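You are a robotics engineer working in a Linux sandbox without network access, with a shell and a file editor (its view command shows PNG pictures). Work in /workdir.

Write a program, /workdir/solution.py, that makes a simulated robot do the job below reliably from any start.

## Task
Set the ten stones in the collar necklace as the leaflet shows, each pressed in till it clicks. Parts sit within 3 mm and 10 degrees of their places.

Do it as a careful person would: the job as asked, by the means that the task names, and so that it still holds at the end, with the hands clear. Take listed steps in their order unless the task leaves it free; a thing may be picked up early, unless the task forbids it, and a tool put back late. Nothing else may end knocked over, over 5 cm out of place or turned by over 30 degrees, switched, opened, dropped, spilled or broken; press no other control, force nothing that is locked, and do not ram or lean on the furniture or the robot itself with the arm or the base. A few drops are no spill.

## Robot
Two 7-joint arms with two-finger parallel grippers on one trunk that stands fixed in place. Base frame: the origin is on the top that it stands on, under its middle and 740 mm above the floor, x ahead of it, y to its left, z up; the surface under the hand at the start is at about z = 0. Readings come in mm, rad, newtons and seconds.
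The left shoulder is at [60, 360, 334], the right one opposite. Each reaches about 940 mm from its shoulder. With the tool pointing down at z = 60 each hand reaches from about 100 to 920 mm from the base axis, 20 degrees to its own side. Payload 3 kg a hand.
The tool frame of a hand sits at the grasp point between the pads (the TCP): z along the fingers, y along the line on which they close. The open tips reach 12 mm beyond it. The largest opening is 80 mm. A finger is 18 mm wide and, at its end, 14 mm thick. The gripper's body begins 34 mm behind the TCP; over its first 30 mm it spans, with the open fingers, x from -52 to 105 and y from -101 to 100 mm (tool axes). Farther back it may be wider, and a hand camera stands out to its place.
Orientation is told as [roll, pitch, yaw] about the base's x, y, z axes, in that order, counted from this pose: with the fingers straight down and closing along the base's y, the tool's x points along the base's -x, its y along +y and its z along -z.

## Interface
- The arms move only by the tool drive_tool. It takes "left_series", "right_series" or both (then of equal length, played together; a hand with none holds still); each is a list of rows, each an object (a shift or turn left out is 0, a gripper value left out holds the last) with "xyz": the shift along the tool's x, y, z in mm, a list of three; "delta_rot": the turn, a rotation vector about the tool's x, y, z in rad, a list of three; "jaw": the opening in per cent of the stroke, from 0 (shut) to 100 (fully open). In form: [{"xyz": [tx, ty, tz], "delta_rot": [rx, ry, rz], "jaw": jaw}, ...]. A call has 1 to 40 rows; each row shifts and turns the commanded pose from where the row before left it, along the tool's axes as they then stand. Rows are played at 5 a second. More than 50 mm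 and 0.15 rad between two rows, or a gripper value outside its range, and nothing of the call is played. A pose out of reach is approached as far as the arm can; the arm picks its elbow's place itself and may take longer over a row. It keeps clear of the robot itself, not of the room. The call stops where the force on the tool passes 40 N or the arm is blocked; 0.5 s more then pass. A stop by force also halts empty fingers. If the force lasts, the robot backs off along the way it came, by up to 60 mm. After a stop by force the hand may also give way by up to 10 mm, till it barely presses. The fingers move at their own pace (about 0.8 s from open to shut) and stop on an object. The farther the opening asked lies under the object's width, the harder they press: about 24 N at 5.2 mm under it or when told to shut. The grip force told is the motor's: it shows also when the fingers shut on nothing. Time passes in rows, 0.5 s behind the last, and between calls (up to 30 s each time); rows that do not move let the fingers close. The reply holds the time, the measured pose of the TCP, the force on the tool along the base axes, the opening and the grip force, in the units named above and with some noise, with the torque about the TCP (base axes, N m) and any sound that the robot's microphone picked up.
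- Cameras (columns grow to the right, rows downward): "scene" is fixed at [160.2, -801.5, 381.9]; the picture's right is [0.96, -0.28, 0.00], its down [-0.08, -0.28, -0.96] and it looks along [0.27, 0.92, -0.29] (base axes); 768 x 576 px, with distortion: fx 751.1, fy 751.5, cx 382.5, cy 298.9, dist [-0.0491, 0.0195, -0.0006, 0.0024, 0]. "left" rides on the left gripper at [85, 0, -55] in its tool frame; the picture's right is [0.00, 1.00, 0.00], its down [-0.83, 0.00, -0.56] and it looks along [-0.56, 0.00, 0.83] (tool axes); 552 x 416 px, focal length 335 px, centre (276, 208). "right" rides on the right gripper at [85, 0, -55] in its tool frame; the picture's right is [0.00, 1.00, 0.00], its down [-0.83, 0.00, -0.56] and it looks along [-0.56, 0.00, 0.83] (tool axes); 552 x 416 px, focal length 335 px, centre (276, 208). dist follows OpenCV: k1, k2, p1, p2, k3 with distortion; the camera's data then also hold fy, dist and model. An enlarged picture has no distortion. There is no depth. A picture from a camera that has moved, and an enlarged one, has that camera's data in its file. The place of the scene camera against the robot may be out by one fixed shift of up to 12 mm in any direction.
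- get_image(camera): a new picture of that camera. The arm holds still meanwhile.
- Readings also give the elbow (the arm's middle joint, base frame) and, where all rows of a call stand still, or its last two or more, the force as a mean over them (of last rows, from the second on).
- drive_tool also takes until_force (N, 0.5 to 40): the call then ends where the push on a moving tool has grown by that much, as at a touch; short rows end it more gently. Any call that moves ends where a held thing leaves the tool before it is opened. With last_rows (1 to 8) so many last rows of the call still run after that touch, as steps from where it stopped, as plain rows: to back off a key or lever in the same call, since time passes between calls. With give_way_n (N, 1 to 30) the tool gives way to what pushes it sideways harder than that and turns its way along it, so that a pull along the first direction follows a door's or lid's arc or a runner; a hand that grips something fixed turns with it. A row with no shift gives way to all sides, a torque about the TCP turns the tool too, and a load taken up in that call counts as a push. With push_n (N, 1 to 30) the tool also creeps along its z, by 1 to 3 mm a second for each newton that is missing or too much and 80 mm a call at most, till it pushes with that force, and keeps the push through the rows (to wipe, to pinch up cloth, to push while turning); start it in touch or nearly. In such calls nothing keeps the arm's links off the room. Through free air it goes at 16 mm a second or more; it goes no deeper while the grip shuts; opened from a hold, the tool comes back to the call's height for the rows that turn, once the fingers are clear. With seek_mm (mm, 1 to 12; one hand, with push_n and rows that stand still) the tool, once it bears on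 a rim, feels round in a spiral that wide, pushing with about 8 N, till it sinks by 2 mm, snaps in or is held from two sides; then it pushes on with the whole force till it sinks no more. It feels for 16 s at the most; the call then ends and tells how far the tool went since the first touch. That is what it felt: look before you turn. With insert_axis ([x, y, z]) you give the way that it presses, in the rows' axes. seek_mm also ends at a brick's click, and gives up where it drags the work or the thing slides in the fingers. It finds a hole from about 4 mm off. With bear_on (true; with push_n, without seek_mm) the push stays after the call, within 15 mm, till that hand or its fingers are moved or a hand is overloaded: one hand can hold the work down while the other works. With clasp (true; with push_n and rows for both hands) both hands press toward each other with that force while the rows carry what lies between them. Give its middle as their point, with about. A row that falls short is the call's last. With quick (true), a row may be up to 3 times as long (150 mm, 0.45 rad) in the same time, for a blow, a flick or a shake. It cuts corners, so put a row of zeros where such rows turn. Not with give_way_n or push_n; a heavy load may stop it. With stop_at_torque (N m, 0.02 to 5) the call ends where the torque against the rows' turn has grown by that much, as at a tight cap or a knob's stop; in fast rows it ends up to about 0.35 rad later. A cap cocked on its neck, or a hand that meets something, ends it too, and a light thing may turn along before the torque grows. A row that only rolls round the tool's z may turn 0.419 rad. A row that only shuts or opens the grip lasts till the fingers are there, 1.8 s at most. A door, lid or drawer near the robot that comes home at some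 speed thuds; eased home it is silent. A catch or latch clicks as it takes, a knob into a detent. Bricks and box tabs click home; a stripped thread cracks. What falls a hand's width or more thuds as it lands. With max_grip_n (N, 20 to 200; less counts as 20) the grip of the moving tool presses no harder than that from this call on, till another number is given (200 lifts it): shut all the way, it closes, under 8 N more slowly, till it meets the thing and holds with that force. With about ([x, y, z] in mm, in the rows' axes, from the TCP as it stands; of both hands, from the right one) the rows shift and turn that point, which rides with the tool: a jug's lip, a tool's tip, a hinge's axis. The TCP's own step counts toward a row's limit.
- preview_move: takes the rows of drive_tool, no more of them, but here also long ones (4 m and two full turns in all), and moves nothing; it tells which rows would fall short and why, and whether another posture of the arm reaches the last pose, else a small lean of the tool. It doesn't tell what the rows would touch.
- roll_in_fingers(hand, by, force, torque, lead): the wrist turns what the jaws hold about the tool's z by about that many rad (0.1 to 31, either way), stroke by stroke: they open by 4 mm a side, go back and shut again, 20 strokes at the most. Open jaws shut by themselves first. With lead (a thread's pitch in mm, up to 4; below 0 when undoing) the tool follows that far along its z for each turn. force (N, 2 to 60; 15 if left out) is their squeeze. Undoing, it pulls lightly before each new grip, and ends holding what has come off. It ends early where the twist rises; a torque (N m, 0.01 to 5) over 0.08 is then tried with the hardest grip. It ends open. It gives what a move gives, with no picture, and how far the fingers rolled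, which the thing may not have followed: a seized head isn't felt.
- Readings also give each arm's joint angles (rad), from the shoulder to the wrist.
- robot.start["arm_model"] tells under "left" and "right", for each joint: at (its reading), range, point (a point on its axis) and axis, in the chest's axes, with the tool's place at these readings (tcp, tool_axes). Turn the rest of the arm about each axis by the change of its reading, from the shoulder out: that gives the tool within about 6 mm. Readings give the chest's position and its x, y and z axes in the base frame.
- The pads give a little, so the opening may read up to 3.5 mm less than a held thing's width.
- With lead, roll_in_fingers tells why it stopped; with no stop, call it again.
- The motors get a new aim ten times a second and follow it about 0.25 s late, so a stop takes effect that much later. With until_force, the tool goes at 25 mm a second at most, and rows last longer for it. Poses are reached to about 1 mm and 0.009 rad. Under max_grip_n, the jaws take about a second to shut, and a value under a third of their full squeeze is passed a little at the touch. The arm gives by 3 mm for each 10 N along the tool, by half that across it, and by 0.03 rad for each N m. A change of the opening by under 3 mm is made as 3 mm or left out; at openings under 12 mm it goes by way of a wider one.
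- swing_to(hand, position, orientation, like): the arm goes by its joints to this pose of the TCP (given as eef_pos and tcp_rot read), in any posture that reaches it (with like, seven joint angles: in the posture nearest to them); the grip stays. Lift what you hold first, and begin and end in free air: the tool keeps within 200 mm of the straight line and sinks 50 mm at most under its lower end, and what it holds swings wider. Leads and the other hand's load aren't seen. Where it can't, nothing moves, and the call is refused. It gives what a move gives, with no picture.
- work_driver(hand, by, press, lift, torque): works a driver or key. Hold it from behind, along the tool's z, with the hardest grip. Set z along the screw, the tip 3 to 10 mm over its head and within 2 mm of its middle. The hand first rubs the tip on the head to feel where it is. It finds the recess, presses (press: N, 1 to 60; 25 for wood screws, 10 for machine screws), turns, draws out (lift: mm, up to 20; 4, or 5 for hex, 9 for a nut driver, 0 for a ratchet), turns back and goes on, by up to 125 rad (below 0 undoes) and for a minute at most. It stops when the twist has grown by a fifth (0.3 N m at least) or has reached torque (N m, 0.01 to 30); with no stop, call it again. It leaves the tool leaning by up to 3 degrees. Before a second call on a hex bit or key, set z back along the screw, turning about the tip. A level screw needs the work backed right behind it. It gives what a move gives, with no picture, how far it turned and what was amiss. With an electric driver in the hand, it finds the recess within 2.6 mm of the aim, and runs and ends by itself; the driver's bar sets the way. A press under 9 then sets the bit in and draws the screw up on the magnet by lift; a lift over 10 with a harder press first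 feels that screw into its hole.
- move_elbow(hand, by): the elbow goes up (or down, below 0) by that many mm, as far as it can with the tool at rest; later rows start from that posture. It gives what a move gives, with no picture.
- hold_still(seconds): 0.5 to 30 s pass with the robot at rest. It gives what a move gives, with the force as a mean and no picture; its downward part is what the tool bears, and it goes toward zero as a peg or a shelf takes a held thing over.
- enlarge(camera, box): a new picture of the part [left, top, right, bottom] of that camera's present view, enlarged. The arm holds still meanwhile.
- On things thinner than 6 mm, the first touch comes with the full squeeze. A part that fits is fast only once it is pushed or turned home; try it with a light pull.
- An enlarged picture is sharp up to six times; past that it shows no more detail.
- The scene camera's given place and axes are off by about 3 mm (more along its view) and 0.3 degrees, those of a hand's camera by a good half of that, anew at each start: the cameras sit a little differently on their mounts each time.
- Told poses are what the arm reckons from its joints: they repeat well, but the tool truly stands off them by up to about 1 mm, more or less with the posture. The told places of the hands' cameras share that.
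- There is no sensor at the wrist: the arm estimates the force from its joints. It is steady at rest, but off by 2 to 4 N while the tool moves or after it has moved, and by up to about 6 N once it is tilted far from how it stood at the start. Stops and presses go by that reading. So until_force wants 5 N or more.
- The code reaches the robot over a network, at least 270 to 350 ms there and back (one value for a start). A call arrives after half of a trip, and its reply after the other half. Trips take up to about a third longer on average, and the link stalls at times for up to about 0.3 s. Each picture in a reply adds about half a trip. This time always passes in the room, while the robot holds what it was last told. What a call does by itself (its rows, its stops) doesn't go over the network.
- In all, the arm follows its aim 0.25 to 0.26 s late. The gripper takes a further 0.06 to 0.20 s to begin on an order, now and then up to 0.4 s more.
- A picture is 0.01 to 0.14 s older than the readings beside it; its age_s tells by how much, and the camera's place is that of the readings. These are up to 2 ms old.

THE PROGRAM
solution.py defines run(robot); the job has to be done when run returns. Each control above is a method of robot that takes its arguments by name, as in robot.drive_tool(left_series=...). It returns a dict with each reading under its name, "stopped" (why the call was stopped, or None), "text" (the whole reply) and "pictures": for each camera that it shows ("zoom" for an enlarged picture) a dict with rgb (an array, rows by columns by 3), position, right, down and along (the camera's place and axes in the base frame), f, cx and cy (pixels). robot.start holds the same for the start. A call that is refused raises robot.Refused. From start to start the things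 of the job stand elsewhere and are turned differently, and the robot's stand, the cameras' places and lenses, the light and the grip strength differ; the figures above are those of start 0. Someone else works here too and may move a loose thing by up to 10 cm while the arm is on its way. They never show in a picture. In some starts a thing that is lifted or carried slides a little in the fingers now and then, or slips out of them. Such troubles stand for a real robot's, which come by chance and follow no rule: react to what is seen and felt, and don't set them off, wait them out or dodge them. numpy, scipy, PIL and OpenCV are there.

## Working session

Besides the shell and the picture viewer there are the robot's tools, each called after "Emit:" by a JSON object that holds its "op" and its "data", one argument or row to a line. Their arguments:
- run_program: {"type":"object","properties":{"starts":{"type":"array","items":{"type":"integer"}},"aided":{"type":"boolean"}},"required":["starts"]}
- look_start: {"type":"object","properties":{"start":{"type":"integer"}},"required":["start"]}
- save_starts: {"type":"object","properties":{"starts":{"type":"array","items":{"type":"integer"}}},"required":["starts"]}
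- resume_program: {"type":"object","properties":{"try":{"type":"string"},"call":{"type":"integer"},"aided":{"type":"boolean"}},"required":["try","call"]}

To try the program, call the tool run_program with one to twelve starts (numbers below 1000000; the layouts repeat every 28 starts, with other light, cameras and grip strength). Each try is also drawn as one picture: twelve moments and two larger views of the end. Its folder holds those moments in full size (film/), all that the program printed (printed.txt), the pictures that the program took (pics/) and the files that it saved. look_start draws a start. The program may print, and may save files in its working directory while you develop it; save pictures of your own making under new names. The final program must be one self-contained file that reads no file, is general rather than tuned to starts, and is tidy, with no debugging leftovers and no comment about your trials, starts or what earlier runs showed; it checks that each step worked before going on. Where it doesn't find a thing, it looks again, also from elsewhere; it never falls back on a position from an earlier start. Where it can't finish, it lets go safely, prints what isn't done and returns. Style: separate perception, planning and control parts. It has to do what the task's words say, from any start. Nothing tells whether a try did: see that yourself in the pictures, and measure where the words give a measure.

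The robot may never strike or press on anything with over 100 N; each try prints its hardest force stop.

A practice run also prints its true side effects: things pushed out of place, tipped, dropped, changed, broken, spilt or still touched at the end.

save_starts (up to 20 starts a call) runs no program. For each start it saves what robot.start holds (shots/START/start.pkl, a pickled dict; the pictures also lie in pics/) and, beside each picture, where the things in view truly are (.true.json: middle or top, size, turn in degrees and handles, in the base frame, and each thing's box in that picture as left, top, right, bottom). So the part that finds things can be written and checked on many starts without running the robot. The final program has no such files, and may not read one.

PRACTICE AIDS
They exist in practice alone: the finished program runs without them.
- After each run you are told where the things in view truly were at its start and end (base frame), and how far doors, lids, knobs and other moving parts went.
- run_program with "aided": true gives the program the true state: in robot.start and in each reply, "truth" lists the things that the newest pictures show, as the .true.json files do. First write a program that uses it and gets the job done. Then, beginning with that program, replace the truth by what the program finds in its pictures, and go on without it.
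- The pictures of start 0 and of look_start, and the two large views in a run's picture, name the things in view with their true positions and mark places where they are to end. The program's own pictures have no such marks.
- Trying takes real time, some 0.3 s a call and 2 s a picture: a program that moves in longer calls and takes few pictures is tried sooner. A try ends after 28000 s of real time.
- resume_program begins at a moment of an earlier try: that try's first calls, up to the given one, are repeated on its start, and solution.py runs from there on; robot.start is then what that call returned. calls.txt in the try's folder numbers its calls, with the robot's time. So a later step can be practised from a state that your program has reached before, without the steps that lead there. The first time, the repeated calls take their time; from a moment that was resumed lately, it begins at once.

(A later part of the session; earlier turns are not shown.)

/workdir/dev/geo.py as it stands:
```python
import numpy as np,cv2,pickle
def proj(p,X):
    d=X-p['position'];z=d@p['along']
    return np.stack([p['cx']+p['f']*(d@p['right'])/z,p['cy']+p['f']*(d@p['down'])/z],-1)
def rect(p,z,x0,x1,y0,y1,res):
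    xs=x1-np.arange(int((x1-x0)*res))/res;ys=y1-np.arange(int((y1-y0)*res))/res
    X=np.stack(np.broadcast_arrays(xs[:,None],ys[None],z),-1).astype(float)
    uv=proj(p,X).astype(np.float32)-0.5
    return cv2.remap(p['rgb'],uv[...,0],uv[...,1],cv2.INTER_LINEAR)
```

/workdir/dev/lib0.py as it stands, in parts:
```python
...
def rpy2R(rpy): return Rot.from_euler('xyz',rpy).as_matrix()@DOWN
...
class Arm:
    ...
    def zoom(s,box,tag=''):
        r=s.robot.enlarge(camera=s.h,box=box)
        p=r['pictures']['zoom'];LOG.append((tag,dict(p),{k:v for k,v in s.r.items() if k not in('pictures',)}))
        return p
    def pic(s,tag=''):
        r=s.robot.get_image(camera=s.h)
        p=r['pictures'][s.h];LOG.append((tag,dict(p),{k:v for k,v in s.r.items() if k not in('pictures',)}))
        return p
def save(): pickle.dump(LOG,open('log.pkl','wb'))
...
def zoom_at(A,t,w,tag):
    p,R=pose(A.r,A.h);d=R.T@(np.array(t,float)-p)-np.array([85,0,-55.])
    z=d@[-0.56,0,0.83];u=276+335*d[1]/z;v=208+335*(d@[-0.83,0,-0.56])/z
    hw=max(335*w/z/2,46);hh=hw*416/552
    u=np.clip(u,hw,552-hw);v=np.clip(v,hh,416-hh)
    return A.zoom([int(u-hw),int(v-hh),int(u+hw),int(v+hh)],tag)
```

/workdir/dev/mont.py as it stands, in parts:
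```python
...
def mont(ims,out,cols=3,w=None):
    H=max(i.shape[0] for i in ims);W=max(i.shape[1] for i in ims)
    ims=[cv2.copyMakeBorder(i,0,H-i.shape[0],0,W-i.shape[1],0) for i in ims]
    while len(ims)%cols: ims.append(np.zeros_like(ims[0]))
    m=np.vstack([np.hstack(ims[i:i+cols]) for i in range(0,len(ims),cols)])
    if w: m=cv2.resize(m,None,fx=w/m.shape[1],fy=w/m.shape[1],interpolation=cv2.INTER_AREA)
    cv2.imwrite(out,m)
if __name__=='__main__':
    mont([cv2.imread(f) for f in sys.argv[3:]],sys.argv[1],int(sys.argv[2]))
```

View /workdir/dev/a.png

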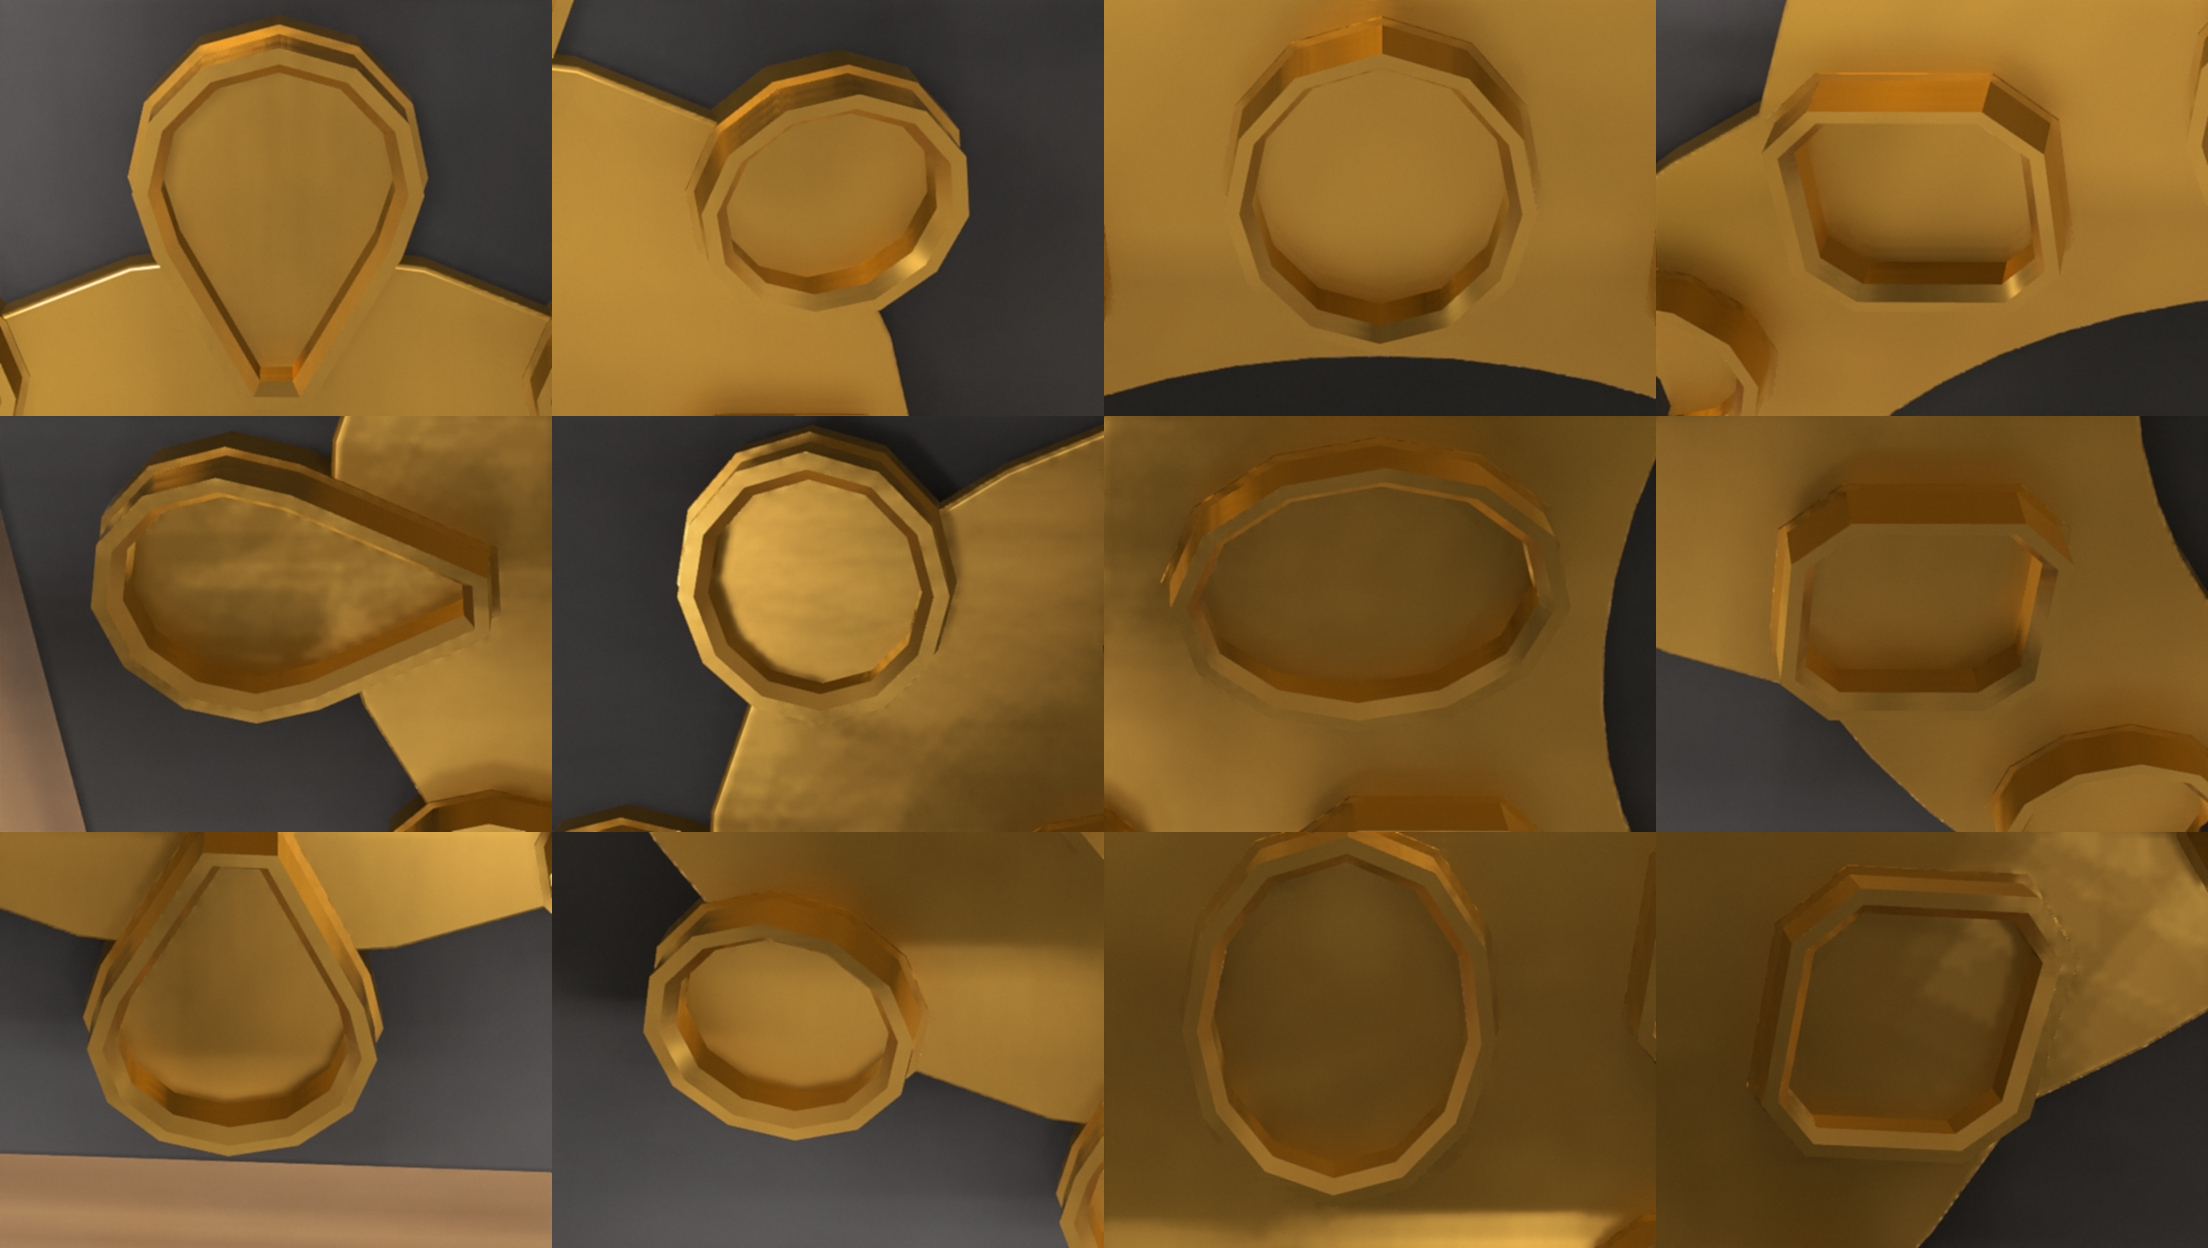

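View /workdir/dev/b.png

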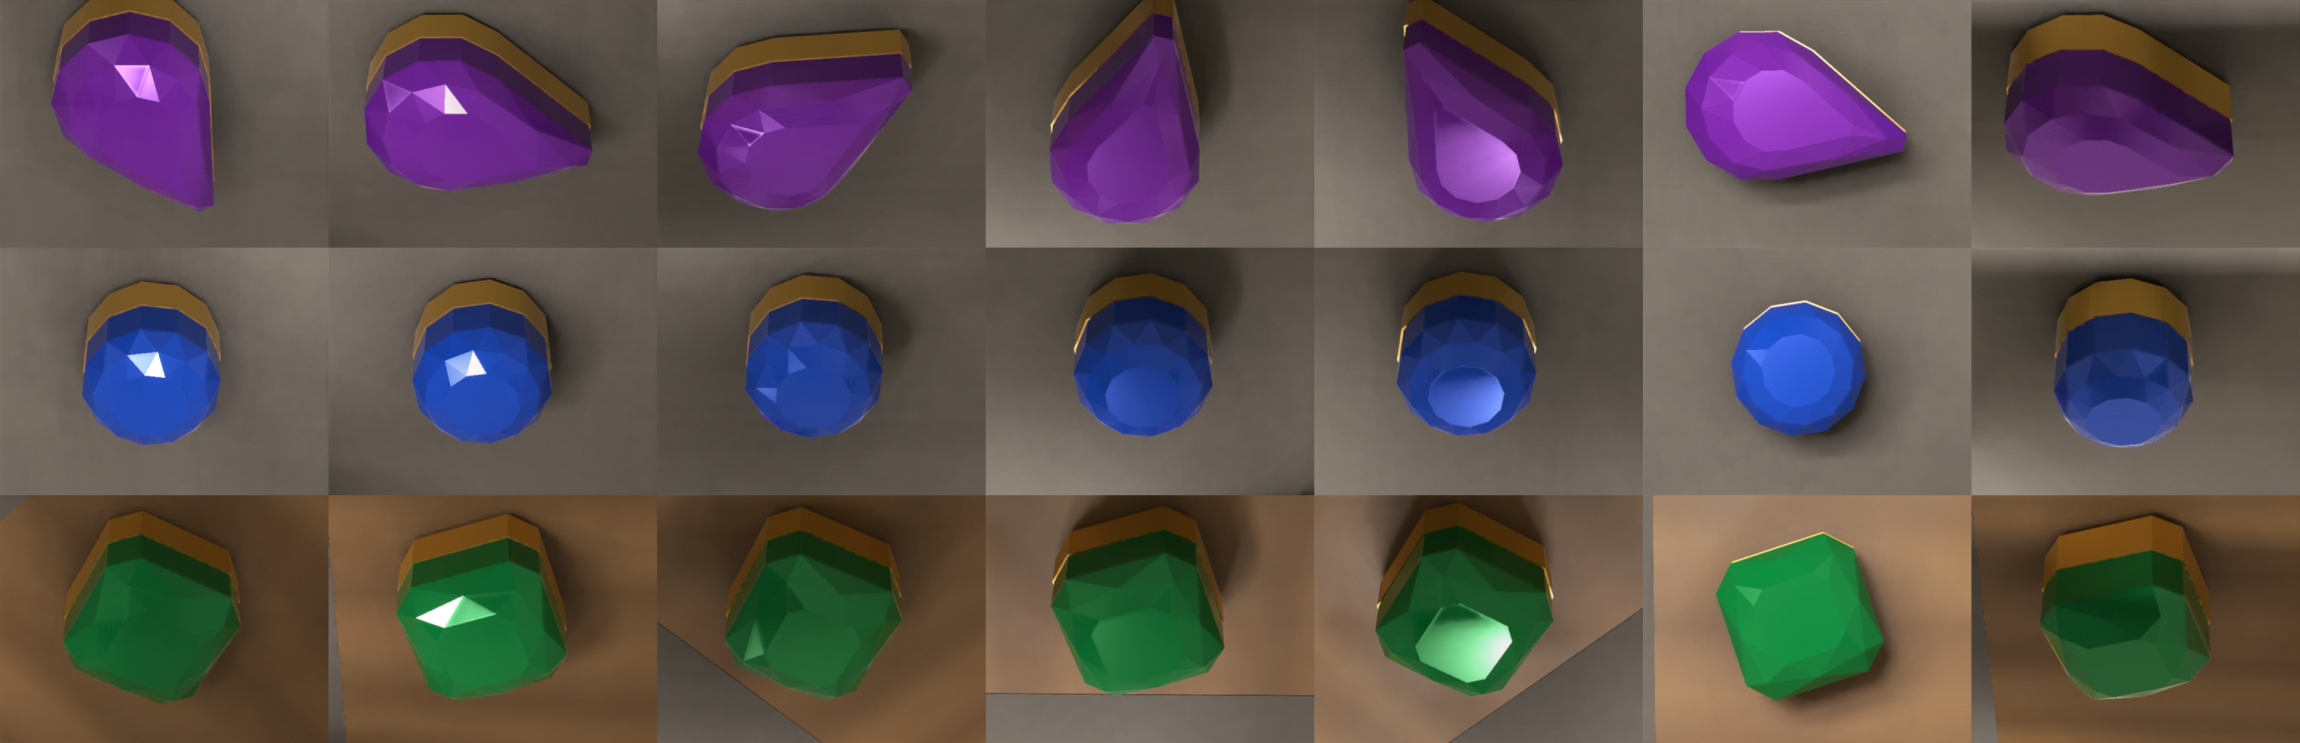

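```bash
cd /workdir && cat > dev/cal_collar.py <<'E'
import sys;sys.path.insert(0,'dev')
from geo import *;from mont import *
from scipy.optimize import least_squares
from scipy.spatial.transform import Rotation as Rot
from scipy.ndimage import map_coordinates
import json
L6=pickle.load(open('runs/006_start9/log.pkl','rb'));L7=pickle.load(open('runs/007_start9/log.pkl','rb'))
views=[];g=-1
for t,p,r in L6+L7[:15]:
    if t[0]=='v' or t=='top': g+=1; continue
    views.append((g,p))
NG=g+1
P=dict(x=392.,y=-42.,yaw=0.,zp=22.,zt=26.,chh=1.2,zf=22.,c=0.3,ch=1.2,t=2.7,rin=64.5,rout=98.,
  ovx=-85.,sqx=-77.,sqy=36.5,blx=-55.,bly=66.,yex=-23.5,yey=83.5,pix=-114.5,piy=36.,pex=-134.,
  cut=3.8,p1x=-8.2,p1y=4.9,p2x=-4.6,p2y=8.4,p3x=0.3,p3y=9.5,p4x=5.,p4y=8.1,p5x=18.5,p5y=1.2,p0x=-9.5,
  mx=0,my=0,mz=0,ma=0,mb=0,mc=0)
for g in range(NG):
    for k in 'xyzabc': P[f'g{g}{k}']=0.
keys=list(P)
def outline(kind,P):
    a=np.arange(12)*np.pi/6
    if kind=='round': return 8.5*np.c_[np.cos(a),np.sin(a)]
    if kind=='oval': return np.c_[14*np.cos(a),10.5*np.sin(a)]
    if kind=='square':
        k=9-P['cut'];return np.array([[9,-k],[9,k],[k,9],[-k,9],[-9,k],[-9,-k],[-k,-9],[k,-9]])
    h=[[P[f'p{i}x'],P[f'p{i}y']] for i in (5,4,3,2,1)]
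    return np.array(h+[[P['p0x'],0]]+[[x,-y] for x,y in h[::-1]])
def offset(poly,d):
    e=np.roll(poly,-1,0)-poly;n=np.c_[e[:,1],-e[:,0]];n/=np.linalg.norm(n,axis=1)[:,None]
    m=np.roll(n,1,0);return poly+d*(n+m)/(1+(n*m).sum(1))[:,None]
def ring(poly,z,fr):
    e=np.roll(poly,-1,0)-poly
    pts=(poly[:,None]+fr[None,:,None]*e[:,None]).reshape(-1,2);t=np.repeat(e/np.linalg.norm(e,axis=1)[:,None],len(fr),0)
    return np.c_[pts,np.full(len(pts),z)],np.c_[t,np.zeros(len(t))]
FR=np.array([.25,.5,.75])
def model(P):
    B=[('pear',P['pex'],0),('oval',P['ovx'],0)]+[(k,P[a+'x'],s*P[a+'y']) for k,a in(('square','sq'),('round','bl'),('round','ye'),('round','pi')) for s in(1,-1)]
    X=[];T=[];K=[]
    for k,x,y in B:
        o=outline(k,P)
        for j,(d,z) in enumerate([(P['t'],P['zt']),(P['c']+P['ch'],P['zt']),(P['c'],P['zt']-P['chh']),(P['c'],P['zf'])]):
            a,b=ring(offset(o,d)+[x,y],z,FR);X.append(a);T.append(b);K+=[j]*len(a)
    for j,r,an in((4,P['rin'],np.radians(np.arange(100,261,2.))),(5,P['rout'],np.radians(np.r_[111:147:1.5,214:250:1.5]))):
        X.append(np.c_[r*np.cos(an),r*np.sin(an),np.full(len(an),P['zp'])]);T.append(np.c_[-np.sin(an),np.cos(an),0*an]*(-1 if j==4 else 1));K+=[j]*len(an)
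    R=Rot.from_euler('z',P['yaw']).as_matrix()
    return np.vstack(X)@R.T+[P['x'],P['y'],0],np.vstack(T)@R.T,np.array(K)
def cam(p,P,g):
    A=np.c_[p['right'],p['down'],p['along']];A=Rot.from_matrix(A).as_matrix()
    pos=p['position']+A@[P['mx'],P['my'],P['mz']]+[P[f'g{g}{k}'] for k in 'xyz']
    A=Rot.from_rotvec([P[f'g{g}{k}']*1e-3 for k in 'abc']).as_matrix()@A@Rot.from_rotvec(np.array([P['ma'],P['mb'],P['mc']])*1e-3).as_matrix()
    return dict(p,position=pos,right=A[:,0],down=A[:,1],along=A[:,2])
def match(P,win,use):
    X,T,K=model(P);M=[]
    N=np.c_[T[:,1],-T[:,0],0*T[:,0]]
    for g,p in views:
        c=cam(p,P,g);uv=proj(c,X);t=proj(c,X+0.1*T)-uv;t/=np.linalg.norm(t,axis=1)[:,None];n=np.c_[t[:,1],-t[:,0]]
        v=c['position']-X;s=(v*N).sum(1)/v[:,2]
        vis=np.where(K==0,s>0.2,np.where(K==1,s<0.5,np.where(K==2,s<0.4,np.where(K==3,s<-0.3,s<0.1))))&np.isin(K,use)
        sc=p['f']/np.linalg.norm(v,axis=1).mean();W=int(win*sc)+1
        ok=vis&(uv[:,0]>W+3)&(uv[:,0]<549-W)&(uv[:,1]>W+3)&(uv[:,1]<413-W)
        i=np.nonzero(ok)[0]
        if not len(i): M.append(None);continue
        ks=np.arange(-W-1,W+1.1,0.5)
        im=np.log(p['rgb'].astype(float)+20)
        pr=0
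        for dt in (-2,-1,0,1,2):
            q=uv[i,None]+ks[None,:,None]*n[i,None]+dt*t[i,None]-0.5
            pr=pr+np.stack([map_coordinates(im[...,ch],[q[...,1],q[...,0]],order=1) for ch in range(3)],-1)/5
        gr=np.linalg.norm(pr[:,4:]-pr[:,:-4],axis=-1);kk=ks[2:-2]
        b=gr.argmax(1);good=(b>0)&(b<len(kk)-1)&(gr.max(1)>0.06)
        b=np.clip(b,1,len(kk)-2);r=np.arange(len(i));y0,y1,y2=gr[r,b-1],gr[r,b],gr[r,b+1]
        off=kk[b]+0.5*0.5*(y0-y2)/(y0-2*y1+y2-1e-9)
        i=i[good];M.append((i,uv[i]+off[good,None]*n[i],n[i],sc))
    return M
def solve(P,M,free,fs):
    def res(x,split=False):
        Q=dict(P);Q.update(zip(free,x));X,T,K=model(Q);out=[];kk=[]
        for (g,p),m in zip(views,M):
            if m is None: continue
            i,tg,n,sc=m;out.append(((proj(cam(p,Q,g),X[i])-tg)*n).sum(1)/sc);kk.append(K[i])
        out=np.concatenate(out)
        if split: return out,np.concatenate(kk)
        out=np.sign(out)*np.sqrt(np.log1p((out/fs)**2))
        pri=[Q[k]/(0.3 if k[-1] in 'xyz' else 1.)*4 for k in free if k[0]=='g']+[Q[k]/2 for k in free if k[0]=='m']
        return np.r_[out,pri]
    s=least_squares(res,[P[k] for k in free],max_nfev=6,x_scale='jac',diff_step=None);P.update(zip(free,s.x))
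    r,k=res(s.x,True);print([f'{j}:{(k==j).sum()} {np.median(abs(r[k==j])):.3f} {np.median(r[k==j]):.3f}' for j in np.unique(k)],flush=True)
pose=['x','y','yaw','zp','rin','rout','mx','my','mz','ma','mb','mc'];gs=[k for k in keys if k[0]=='g']
if __name__=='__main__':
  import os
  if os.path.exists('dev/P.json'): P.update(json.load(open('dev/P.json')))
  else:
    for w in (4,2,1): solve(P,match(P,w,[4,5]),pose,w/3)
    solve(P,match(P,1,[4,5]),pose+gs,.2)
  for w in map(float,sys.argv[1:]): solve(P,match(P,w,range(6)),keys,w/4)
  json.dump(P,open('dev/P.json','w'))
  print({k:round(float(v),2) for k,v in P.items() if k[0]!='g'});print(np.round([[P[f'g{g}{k}'] for k in 'xyzabc'] for g in range(NG)],2))
  X,T,K=model(P);ims=[]
  for g,p in views[-12:]:
    im=p['rgb'][:,:,::-1].copy()
    for (u,v),k in zip(proj(cam(p,P,g),X)-.5,K): cv2.circle(im,(int(u*8),int(v*8)),10,[(255,0,0),(0,255,0),(0,0,255),(255,255,255),(255,0,255),(255,255,0)][k],-1,cv2.LINE_AA,3)
    ims.append(im)
  mont(ims[:8],'dev/a.png',4)
E
rm -f dev/P.json; time python3 dev/cal_collar.py
```

```text
['4:352 1.325 1.143', '5:248 1.147 0.717']
['4:344 0.287 0.055', '5:236 0.809 0.491']
['4:306 0.614 0.570', '5:205 0.333 -0.037']
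['4:306 0.614 0.570', '5:205 0.333 -0.037']
{'x': 392.45, 'y': -41.63, 'yaw': -1426.15, 'zp': 22.31, 'zt': 26.0, 'chh': 1.2, 'zf': 22.0, 'c': 0.3, 'ch': 1.2, 't': 2.7, 'rin': 64.2, 'rout': 98.51, 'ovx': -85.0, 'sqx': -77.0, 'sqy': 36.5, 'blx': -55.0, 'bly': 66.0, 'yex': -23.5, 'yey': 83.5, 'pix': -114.5, 'piy': 36.0, 'pex': -134.0, 'cut': 3.8, 'p1x': -8.2, 'p1y': 4.9, 'p2x': -4.6, 'p2y': 8.4, 'p3x': 0.3, 'p3y': 9.5, 'p4x': 5.0, 'p4y': 8.1, 'p5x': 18.5, 'p5y': 1.2, 'p0x': -9.5, 'mx': 0.27, 'my': 0.11, 'mz': 2.36, 'ma': -0.41, 'mb': 1.06, 'mc': 2.36}
[[0. 0. 0. 0. 0. 0.]
 [0. 0. 0. 0. 0. 0.]
 [0. 0. 0. 0. 0. 0.]
 [0. 0. 0. 0. 0. 0.]
 [0. 0. 0. 0. 0. 0.]
 [0. 0. 0. 0. 0. 0.]
 [0. 0. 0. 0. 0. 0.]
 [0. 0. 0. 0. 0. 0.]
 [0. 0. 0. 0. 0. 0.]
 [0. 0. 0. 0. 0. 0.]]
real	0m1.912s
user	0m1.913s
sys	0m0.233s
```

View /workdir/dev/a.png

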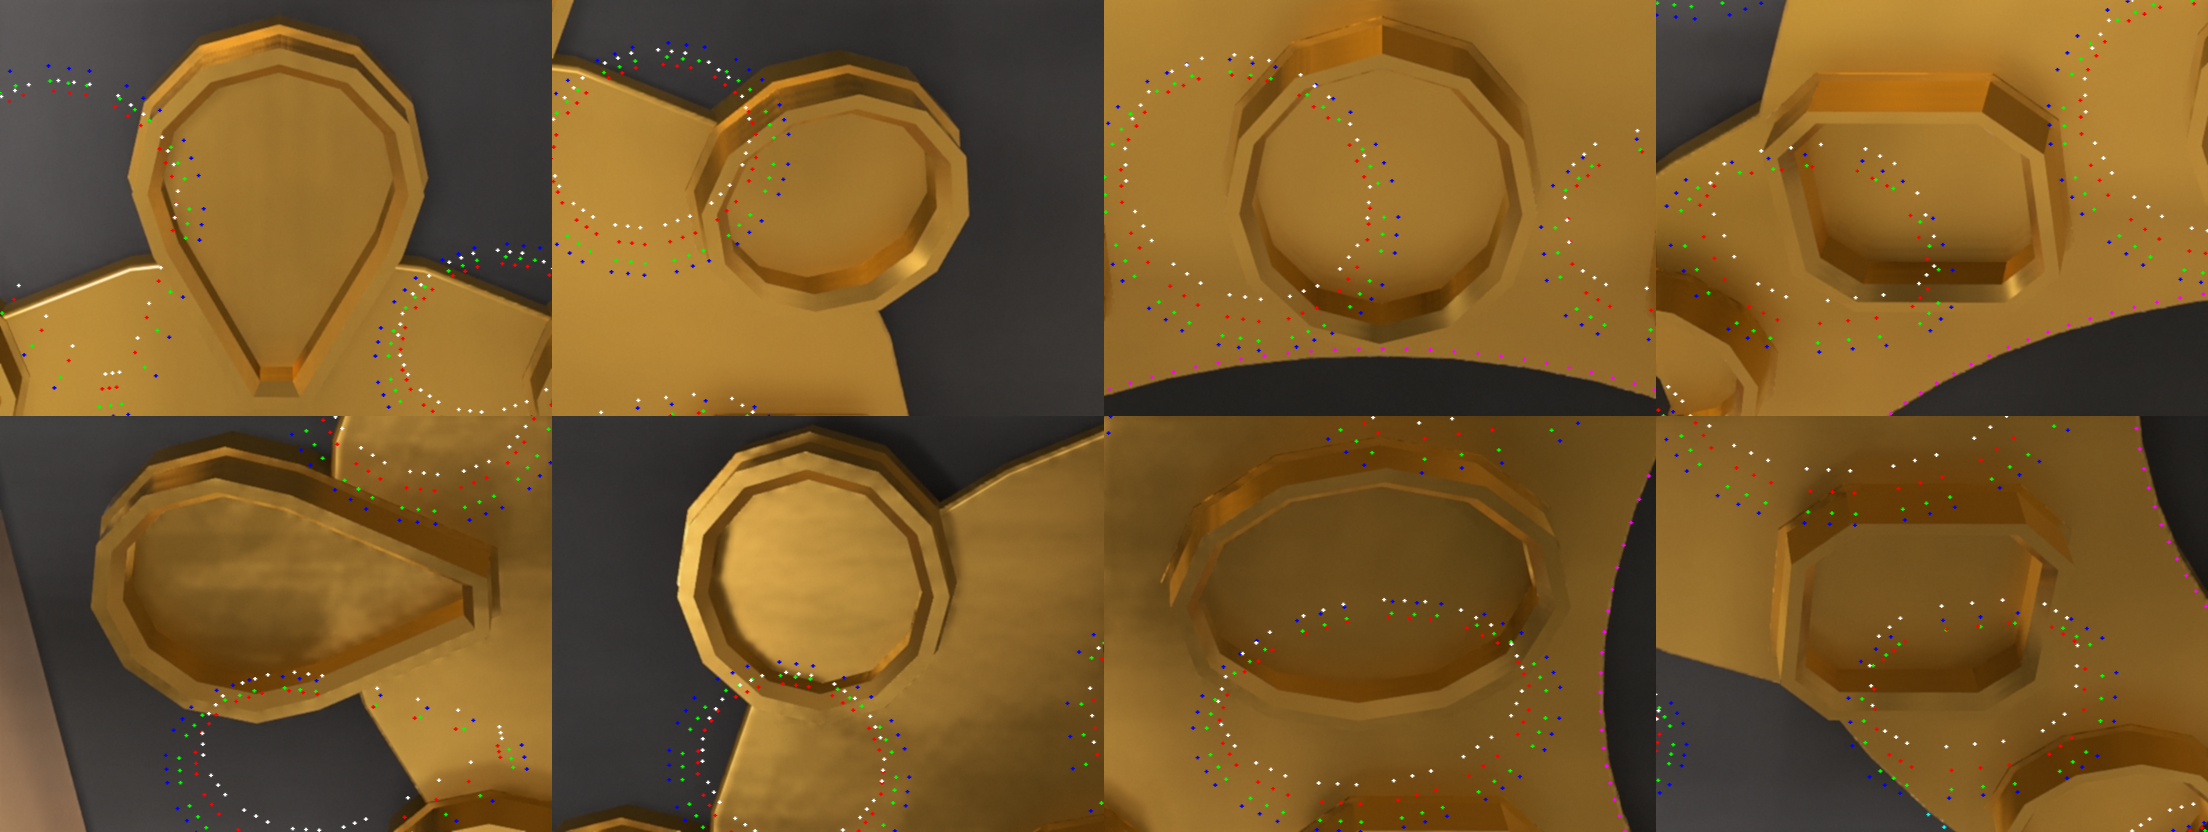

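```bash
cd /workdir && python3 - <<'E'
s=open('dev/cal_collar.py').read()
a=s.index("        out=np.sign(out)");b=s.index("    r,k=res(s.x,True)")
s=s[:a]+'''        return out
    x=np.array([P[k] for k in free],float)
    sig=np.array([(0.3 if k[-1] in 'xyz' else 1.)/4 if k[0]=='g' else 2 if k[0]=='m' else 1e3 for k in free])
    damp=np.array([0.01 if k=='yaw' else 1. for k in free])
    for it in range(3):
        r=res(x);J=np.stack([(res(x+np.eye(len(x))[i]*1e-4)-r)/1e-4 for i in range(len(x))],1)
        w=1/(1+(r/fs)**2)/fs**2
        x=x-np.linalg.solve(J.T@(J*w[:,None])+np.diag(1/sig**2+1/damp**2),J.T@(w*r)+x/sig**2)
    P.update(zip(free,x))
'''+s[b:].replace('s.x,True','x,True')
s=s.replace("pose=['x','y','yaw','zp'","pose=['x','y','zp'").replace("rout=98.,","rout=98.,ox=0.,").replace("np.c_[r*np.cos(an),","np.c_[r*np.cos(an)+(P['ox'] if j==5 else 0),").replace("'rout','mx'","'rout','ox','mx'")
open('dev/cal_collar.py','w').write(s)
E
rm -f dev/P.json; time python3 dev/cal_collar.py
```

```text
['4:352 0.089 0.005', '5:248 0.116 0.035']
['4:407 0.087 0.011', '5:271 0.089 -0.024']
['4:437 0.082 0.007', '5:271 0.087 -0.014']
['4:435 0.045 0.004', '5:271 0.057 -0.001']
{'x': 395.71, 'y': -40.05, 'yaw': 0.0, 'zp': 23.66, 'zt': 26.0, 'chh': 1.2, 'zf': 22.0, 'c': 0.3, 'ch': 1.2, 't': 2.7, 'rin': 65.78, 'rout': 100.63, 'ox': 0.11, 'ovx': -85.0, 'sqx': -77.0, 'sqy': 36.5, 'blx': -55.0, 'bly': 66.0, 'yex': -23.5, 'yey': 83.5, 'pix': -114.5, 'piy': 36.0, 'pex': -134.0, 'cut': 3.8, 'p1x': -8.2, 'p1y': 4.9, 'p2x': -4.6, 'p2y': 8.4, 'p3x': 0.3, 'p3y': 9.5, 'p4x': 5.0, 'p4y': 8.1, 'p5x': 18.5, 'p5y': 1.2, 'p0x': -9.5, 'mx': 1.5, 'my': 0.88, 'mz': 0.18, 'ma': -1.05, 'mb': 2.13, 'mc': -2.39}
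[[ 0.06  0.09  0.    0.11 -0.12  0.1 ]
 [-0.01 -0.04 -0.08 -0.09  0.11 -0.07]
 [-0.05  0.09 -0.04  0.17  0.13  0.09]
 [-0.07 -0.    0.    0.02  0.11 -0.08]
 [-0.01 -0.07  0.05 -0.18  0.07 -0.  ]
 [ 0.04 -0.1  -0.05 -0.27 -0.13  0.05]
 [ 0.03 -0.03  0.13 -0.05 -0.1  -0.02]
 [ 0.05  0.03  0.05  0.02 -0.13  0.05]
 [-0.07 -0.   -0.04  0.03  0.1  -0.05]
 [ 0.04  0.03 -0.03  0.06 -0.06  0.01]]
real	0m2.743s
user	0m3.055s
sys	0m0.181s
```

View /workdir/dev/a.png

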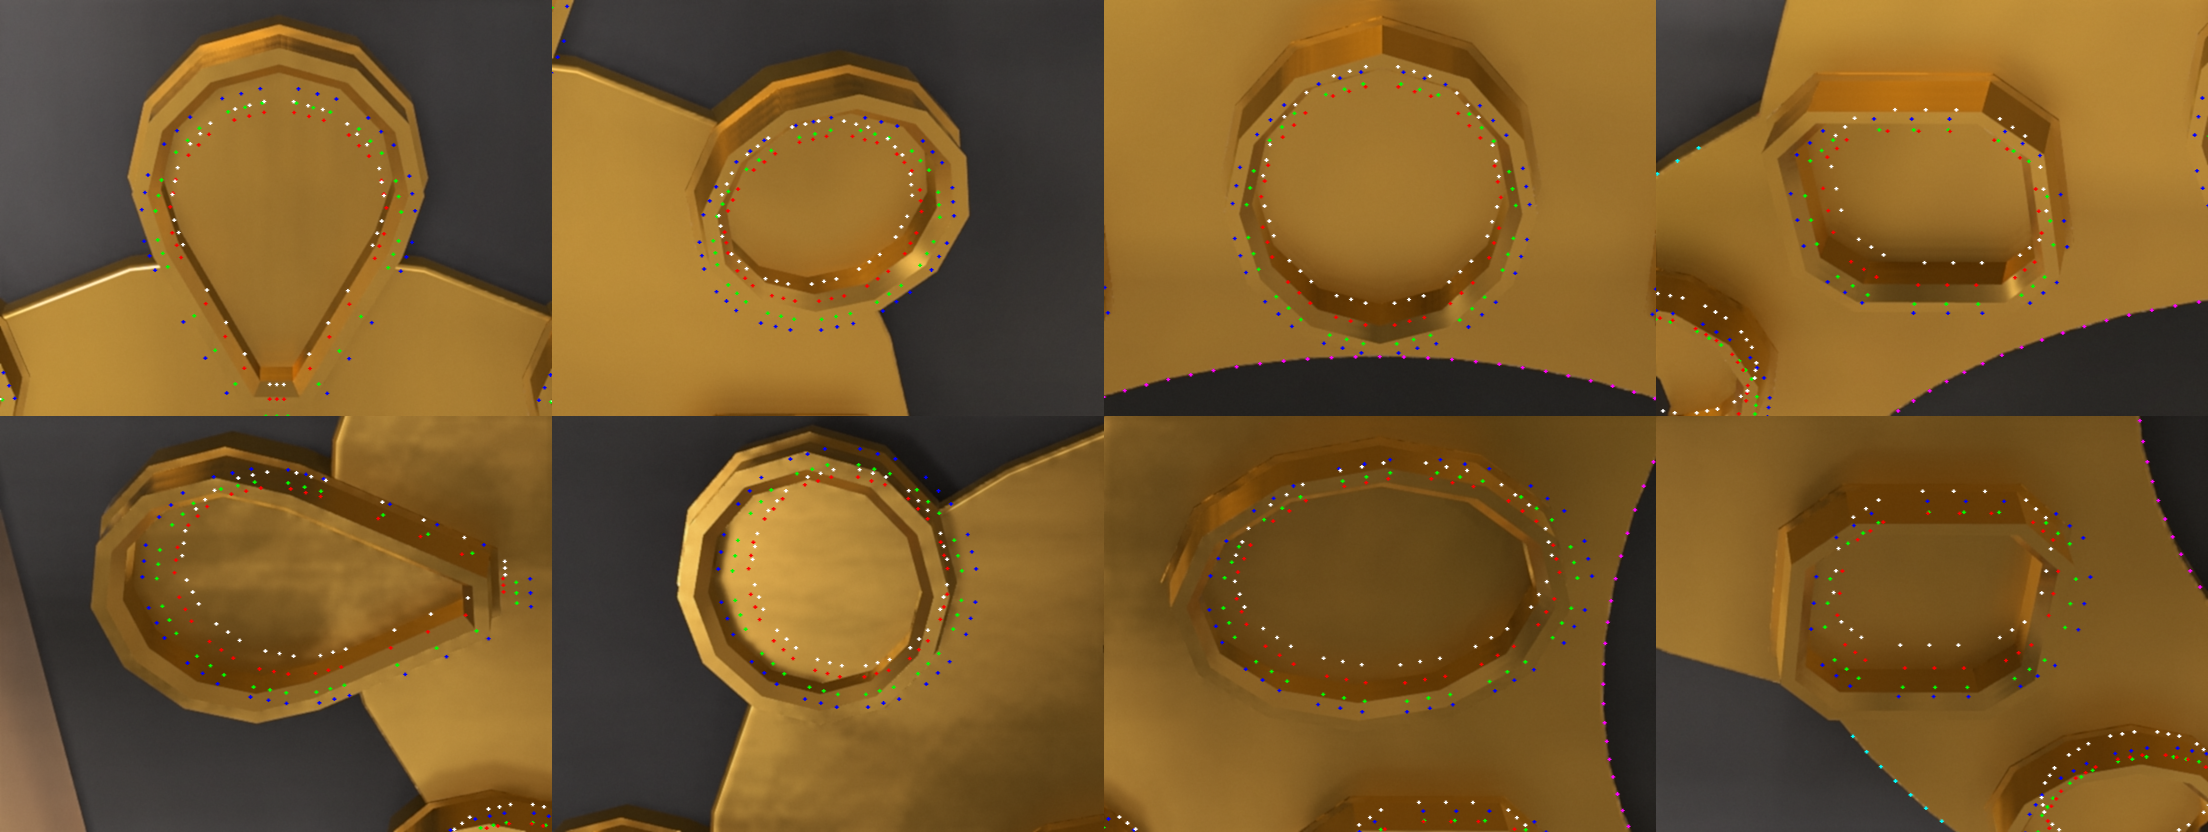

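```bash
cd /workdir && python3 - <<'E'
import json
P=json.load(open('dev/P.json'))
P.update(ovx=-87,sqx=-79,sqy=37.2,blx=-56.3,bly=67.5,yex=-24,yey=85.3,pix=-117.5,piy=36.8,pex=-137,zt=28,zf=24,c=0.5,t=3.0,yaw=0.002)
json.dump(P,open('dev/P.json','w'))
E
time python3 dev/cal_collar.py 0.9 0.7 0.7 0.6 0.6 0.5 0.5 0.4 0.4
```

```text
['0:671 0.197 0.006', '1:1660 0.263 -0.000', '2:1706 0.255 0.010', '3:762 0.219 0.019', '4:442 0.056 0.005', '5:275 0.050 -0.010']
['0:712 0.092 0.015', '1:1673 0.070 0.007', '2:1725 0.174 0.013', '3:758 0.101 -0.001', '4:446 0.049 0.002', '5:278 0.048 -0.002']
['0:729 0.057 0.005', '1:1749 0.042 0.005', '2:1688 0.110 0.007', '3:782 0.075 0.009', '4:446 0.050 0.001', '5:276 0.047 -0.002']
['0:699 0.049 0.005', '1:1782 0.035 0.005', '2:1643 0.066 -0.001', '3:769 0.071 0.010', '4:447 0.049 0.002', '5:274 0.047 0.000']
['0:707 0.047 0.005', '1:1778 0.033 0.006', '2:1659 0.064 -0.000', '3:768 0.070 0.010', '4:447 0.050 0.001', '5:274 0.049 0.002']
['0:700 0.043 0.007', '1:1740 0.029 0.005', '2:1646 0.045 -0.001', '3:750 0.065 0.006', '4:453 0.047 0.000', '5:278 0.049 0.001']
['0:701 0.043 0.006', '1:1742 0.030 0.006', '2:1639 0.044 -0.002', '3:748 0.065 0.006', '4:453 0.048 0.001', '5:278 0.050 0.001']
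['0:700 0.041 0.008', '1:1740 0.028 0.004', '2:1608 0.037 -0.001', '3:724 0.058 0.003', '4:449 0.046 -0.001', '5:270 0.047 0.001']
['0:698 0.042 0.007', '1:1734 0.028 0.005', '2:1608 0.037 -0.002', '3:726 0.058 0.004', '4:448 0.046 -0.001', '5:270 0.047 0.001']
{'x': 395.88, 'y': -39.95, 'yaw': 0.0, 'zp': 23.58, 'zt': 28.01, 'chh': 1.35, 'zf': 24.12, 'c': 0.58, 'ch': 0.96, 't': 2.91, 'rin': 65.9, 'rout': 100.88, 'ox': 0.19, 'ovx': -87.86, 'sqx': -79.61, 'sqy': 37.17, 'blx': -56.55, 'bly': 67.43, 'yex': -24.74, 'yey': 85.84, 'pix': -117.46, 'piy': 35.95, 'pex': -137.81, 'cut': 3.0, 'p1x': -8.25, 'p1y': 4.74, 'p2x': -4.77, 'p2y': 8.23, 'p3x': -0.0, 'p3y': 9.5, 'p4x': 4.76, 'p4y': 8.23, 'p5x': 18.48, 'p5y': 1.2, 'p0x': -9.52, 'mx': 1.3, 'my': 0.61, 'mz': -0.1, 'ma': -2.34, 'mb': 3.31, 'mc': -3.7}
[[ 0.08  0.08 -0.03  0.02 -0.33  0.22]
 [-0.04 -0.04 -0.02 -0.15  0.01 -0.07]
 [-0.04  0.21  0.07  0.15 -0.02 -0.12]
 [-0.03 -0.07 -0.09  0.08 -0.01  0.02]
 [-0.04 -0.15 -0.01 -0.2  -0.33  0.  ]
 [ 0.08 -0.1   0.   -0.27 -0.39  0.08]
 [ 0.03 -0.04  0.14 -0.19  0.04  0.23]
 [-0.02  0.01  0.05  0.02 -0.3   0.12]
 [-0.05 -0.04 -0.13 -0.09  0.08 -0.1 ]
 [ 0.02  0.15  0.02  0.11  0.05 -0.2 ]]
real	0m18.231s
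user	0m21.014s
sys	0m0.204s
```

View /workdir/dev/a.png

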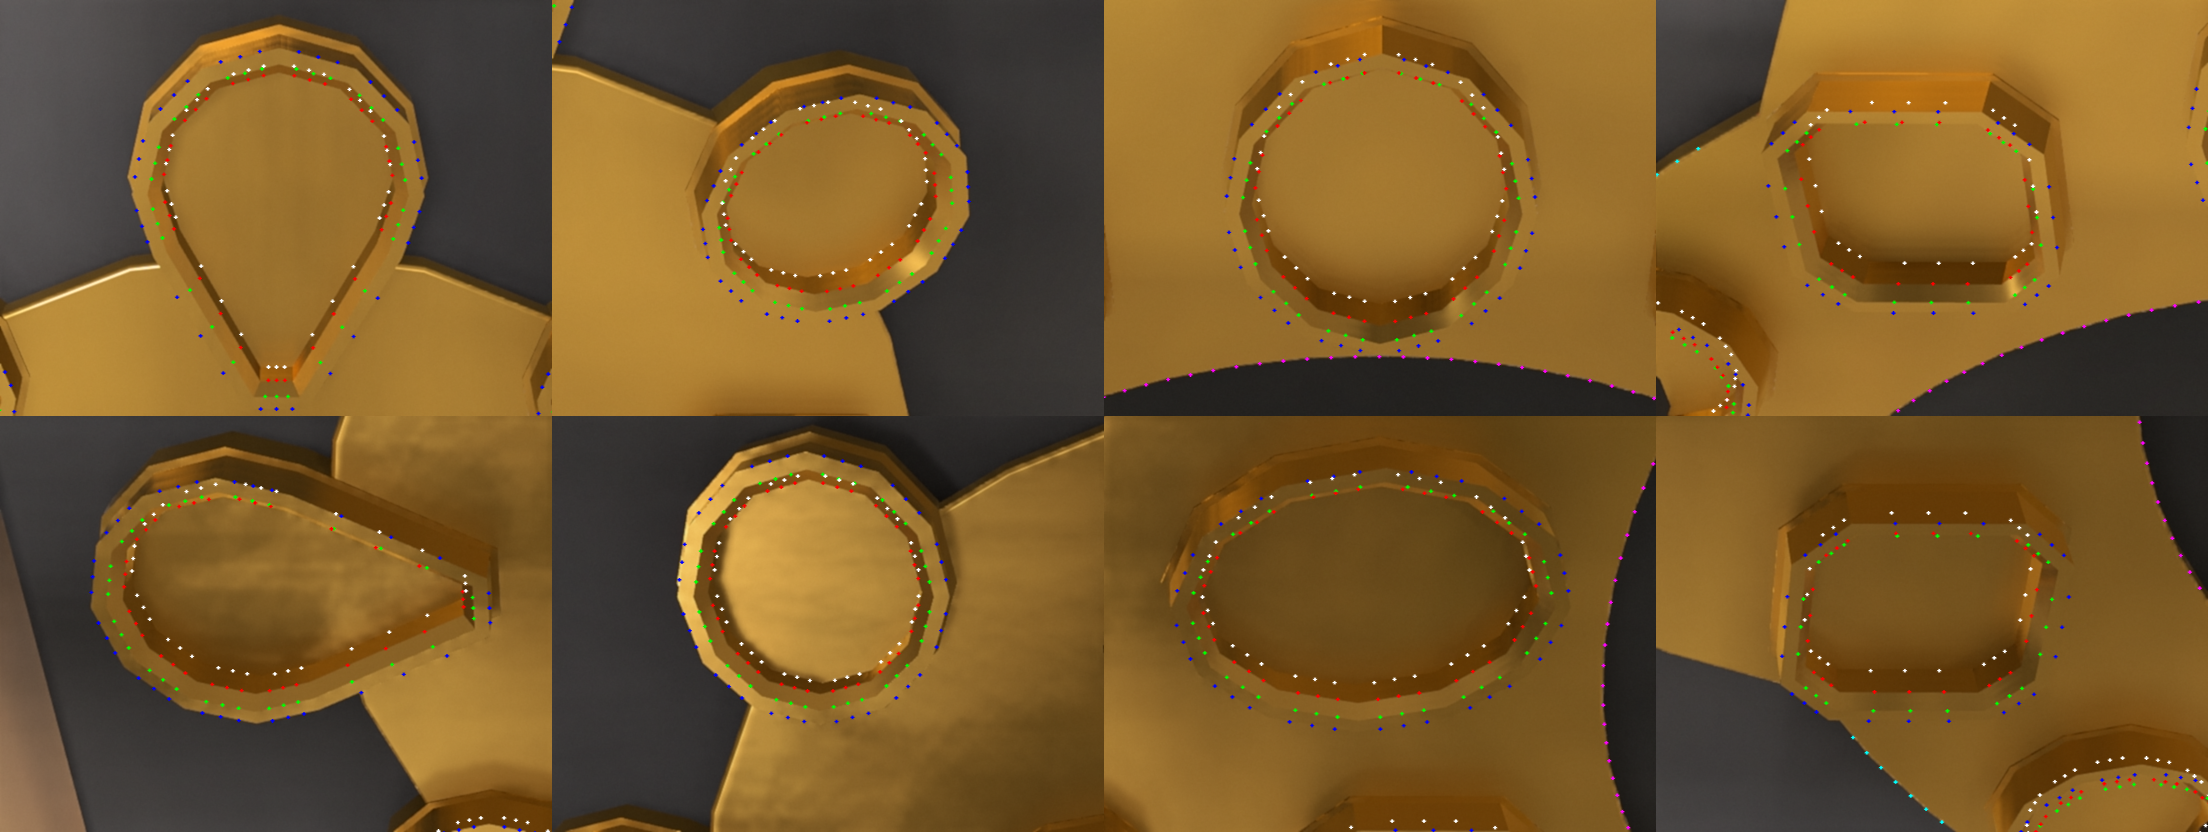

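```bash
cd /workdir && cat > dev/lib1.py <<'E'
class Arm2(Arm):
    def go(s,p,rpy,jaw=None,step=40,hold=0,show=False,**k):
        R=rpy2R(rpy)
        rows=s.rows(p,R,step=step,jaw=jaw)+[{'xyz':[0,0,0]}]*hold
        r=s.robot.drive_tool(**{s.h+'_series':rows},**k)
        s.r=r;h=s.h
        s.p,s.R=(np.array(p,float),R) if not r['stopped'] else pose(r,h)
        s.rep(r,np.round(p,1))
        return r
    def rep(s,r,tag=''):
        h=s.h;s.r=r
        extra={k:v for k,v in r.items() if not k.startswith(('left','right','chest')) and k not in('t','text','pictures','stopped','truth')}
        print(h[0],tag,'->',r[h+'_eef_pos'],r[h+'_tcp_rot'],'F',r[h+'_ft_force'],'gap',r[h+'_finger_gap'],r[h+'_finger_force'],'t',r['t'],r['stopped'] or '',extra or '')
E
cat dev/lib0.py dev/lib1.py > solution.py; cat >> solution.py <<'E'
def run(robot):
    L=Arm2(robot,'left')
    L.go([400,200,330],[0,0,0])
    y=np.radians(76)
    L.go([331.3,129.1,80],[0,0,y],jaw=45)
    L.go([331.3,129.1,18],[0,0,y],step=20);L.pic('open')
    L.go([331.3,129.1,18],[0,0,y],jaw=0,hold=5);L.pic('shut');L.zoom([206,260,346,365],'shutz')
    L.go([331.3,129.1,60],[0,0,y]);L.pic('lift');L.zoom([206,260,346,365],'liftz')
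    L.go([259.5,-40,60],[0,0,0])
    L.go([259.5,-40,52],[0,0,0]);L.pic('hover');L.zoom([206,240,346,345],'hoverz')
    for z in np.arange(47,30,-1.2):
        r=L.go([259.5,-40,z],[0,0,0],hold=2)
        if r['stopped'] or r['left_ft_force'][2]>32: break
    print(r['text'])
    L.pic('press');L.zoom([206,260,346,365],'pressz')
    L.go([259.5,-40,42],[0,0,0]);L.go([259.5,-40,42],[0,0,0],jaw=35,hold=3)
    L.go([259.5,-40,75],[0,0,0]);L.pic('after');zoom_at(L,[258,-40,32],50,'afterz')
    # round
    L.go([312,173,80],[0,0,0],jaw=40)
    L.go([312,173,18],[0,0,0],step=20)
    L.go([312,173,18],[0,0,0],jaw=0,hold=5)
    L.go([312,173,60],[0,0,0]);L.pic('lift');L.zoom([206,260,346,365],'liftz')
    L.go([339.4,27.4,60],[0,0,0])
    L.go([339.4,27.4,52],[0,0,0]);L.pic('hover');L.zoom([206,240,346,345],'hoverz')
    r=L.go([339.4,27.4,30],[0,0,0],step=1.5,until_force=30);print(r['text'])
    L.rep(robot.hold_still(seconds=0.5))
    L.zoom([206,260,346,365],'pressz')
    L.go(L.p,[0,0,0],jaw=33,hold=3)
    L.go([339.4,27.4,75],[0,0,0]);L.pic('after');zoom_at(L,[339.4,27.4,32],50,'afterz')
    save()
E
```

```text
(no output)
```

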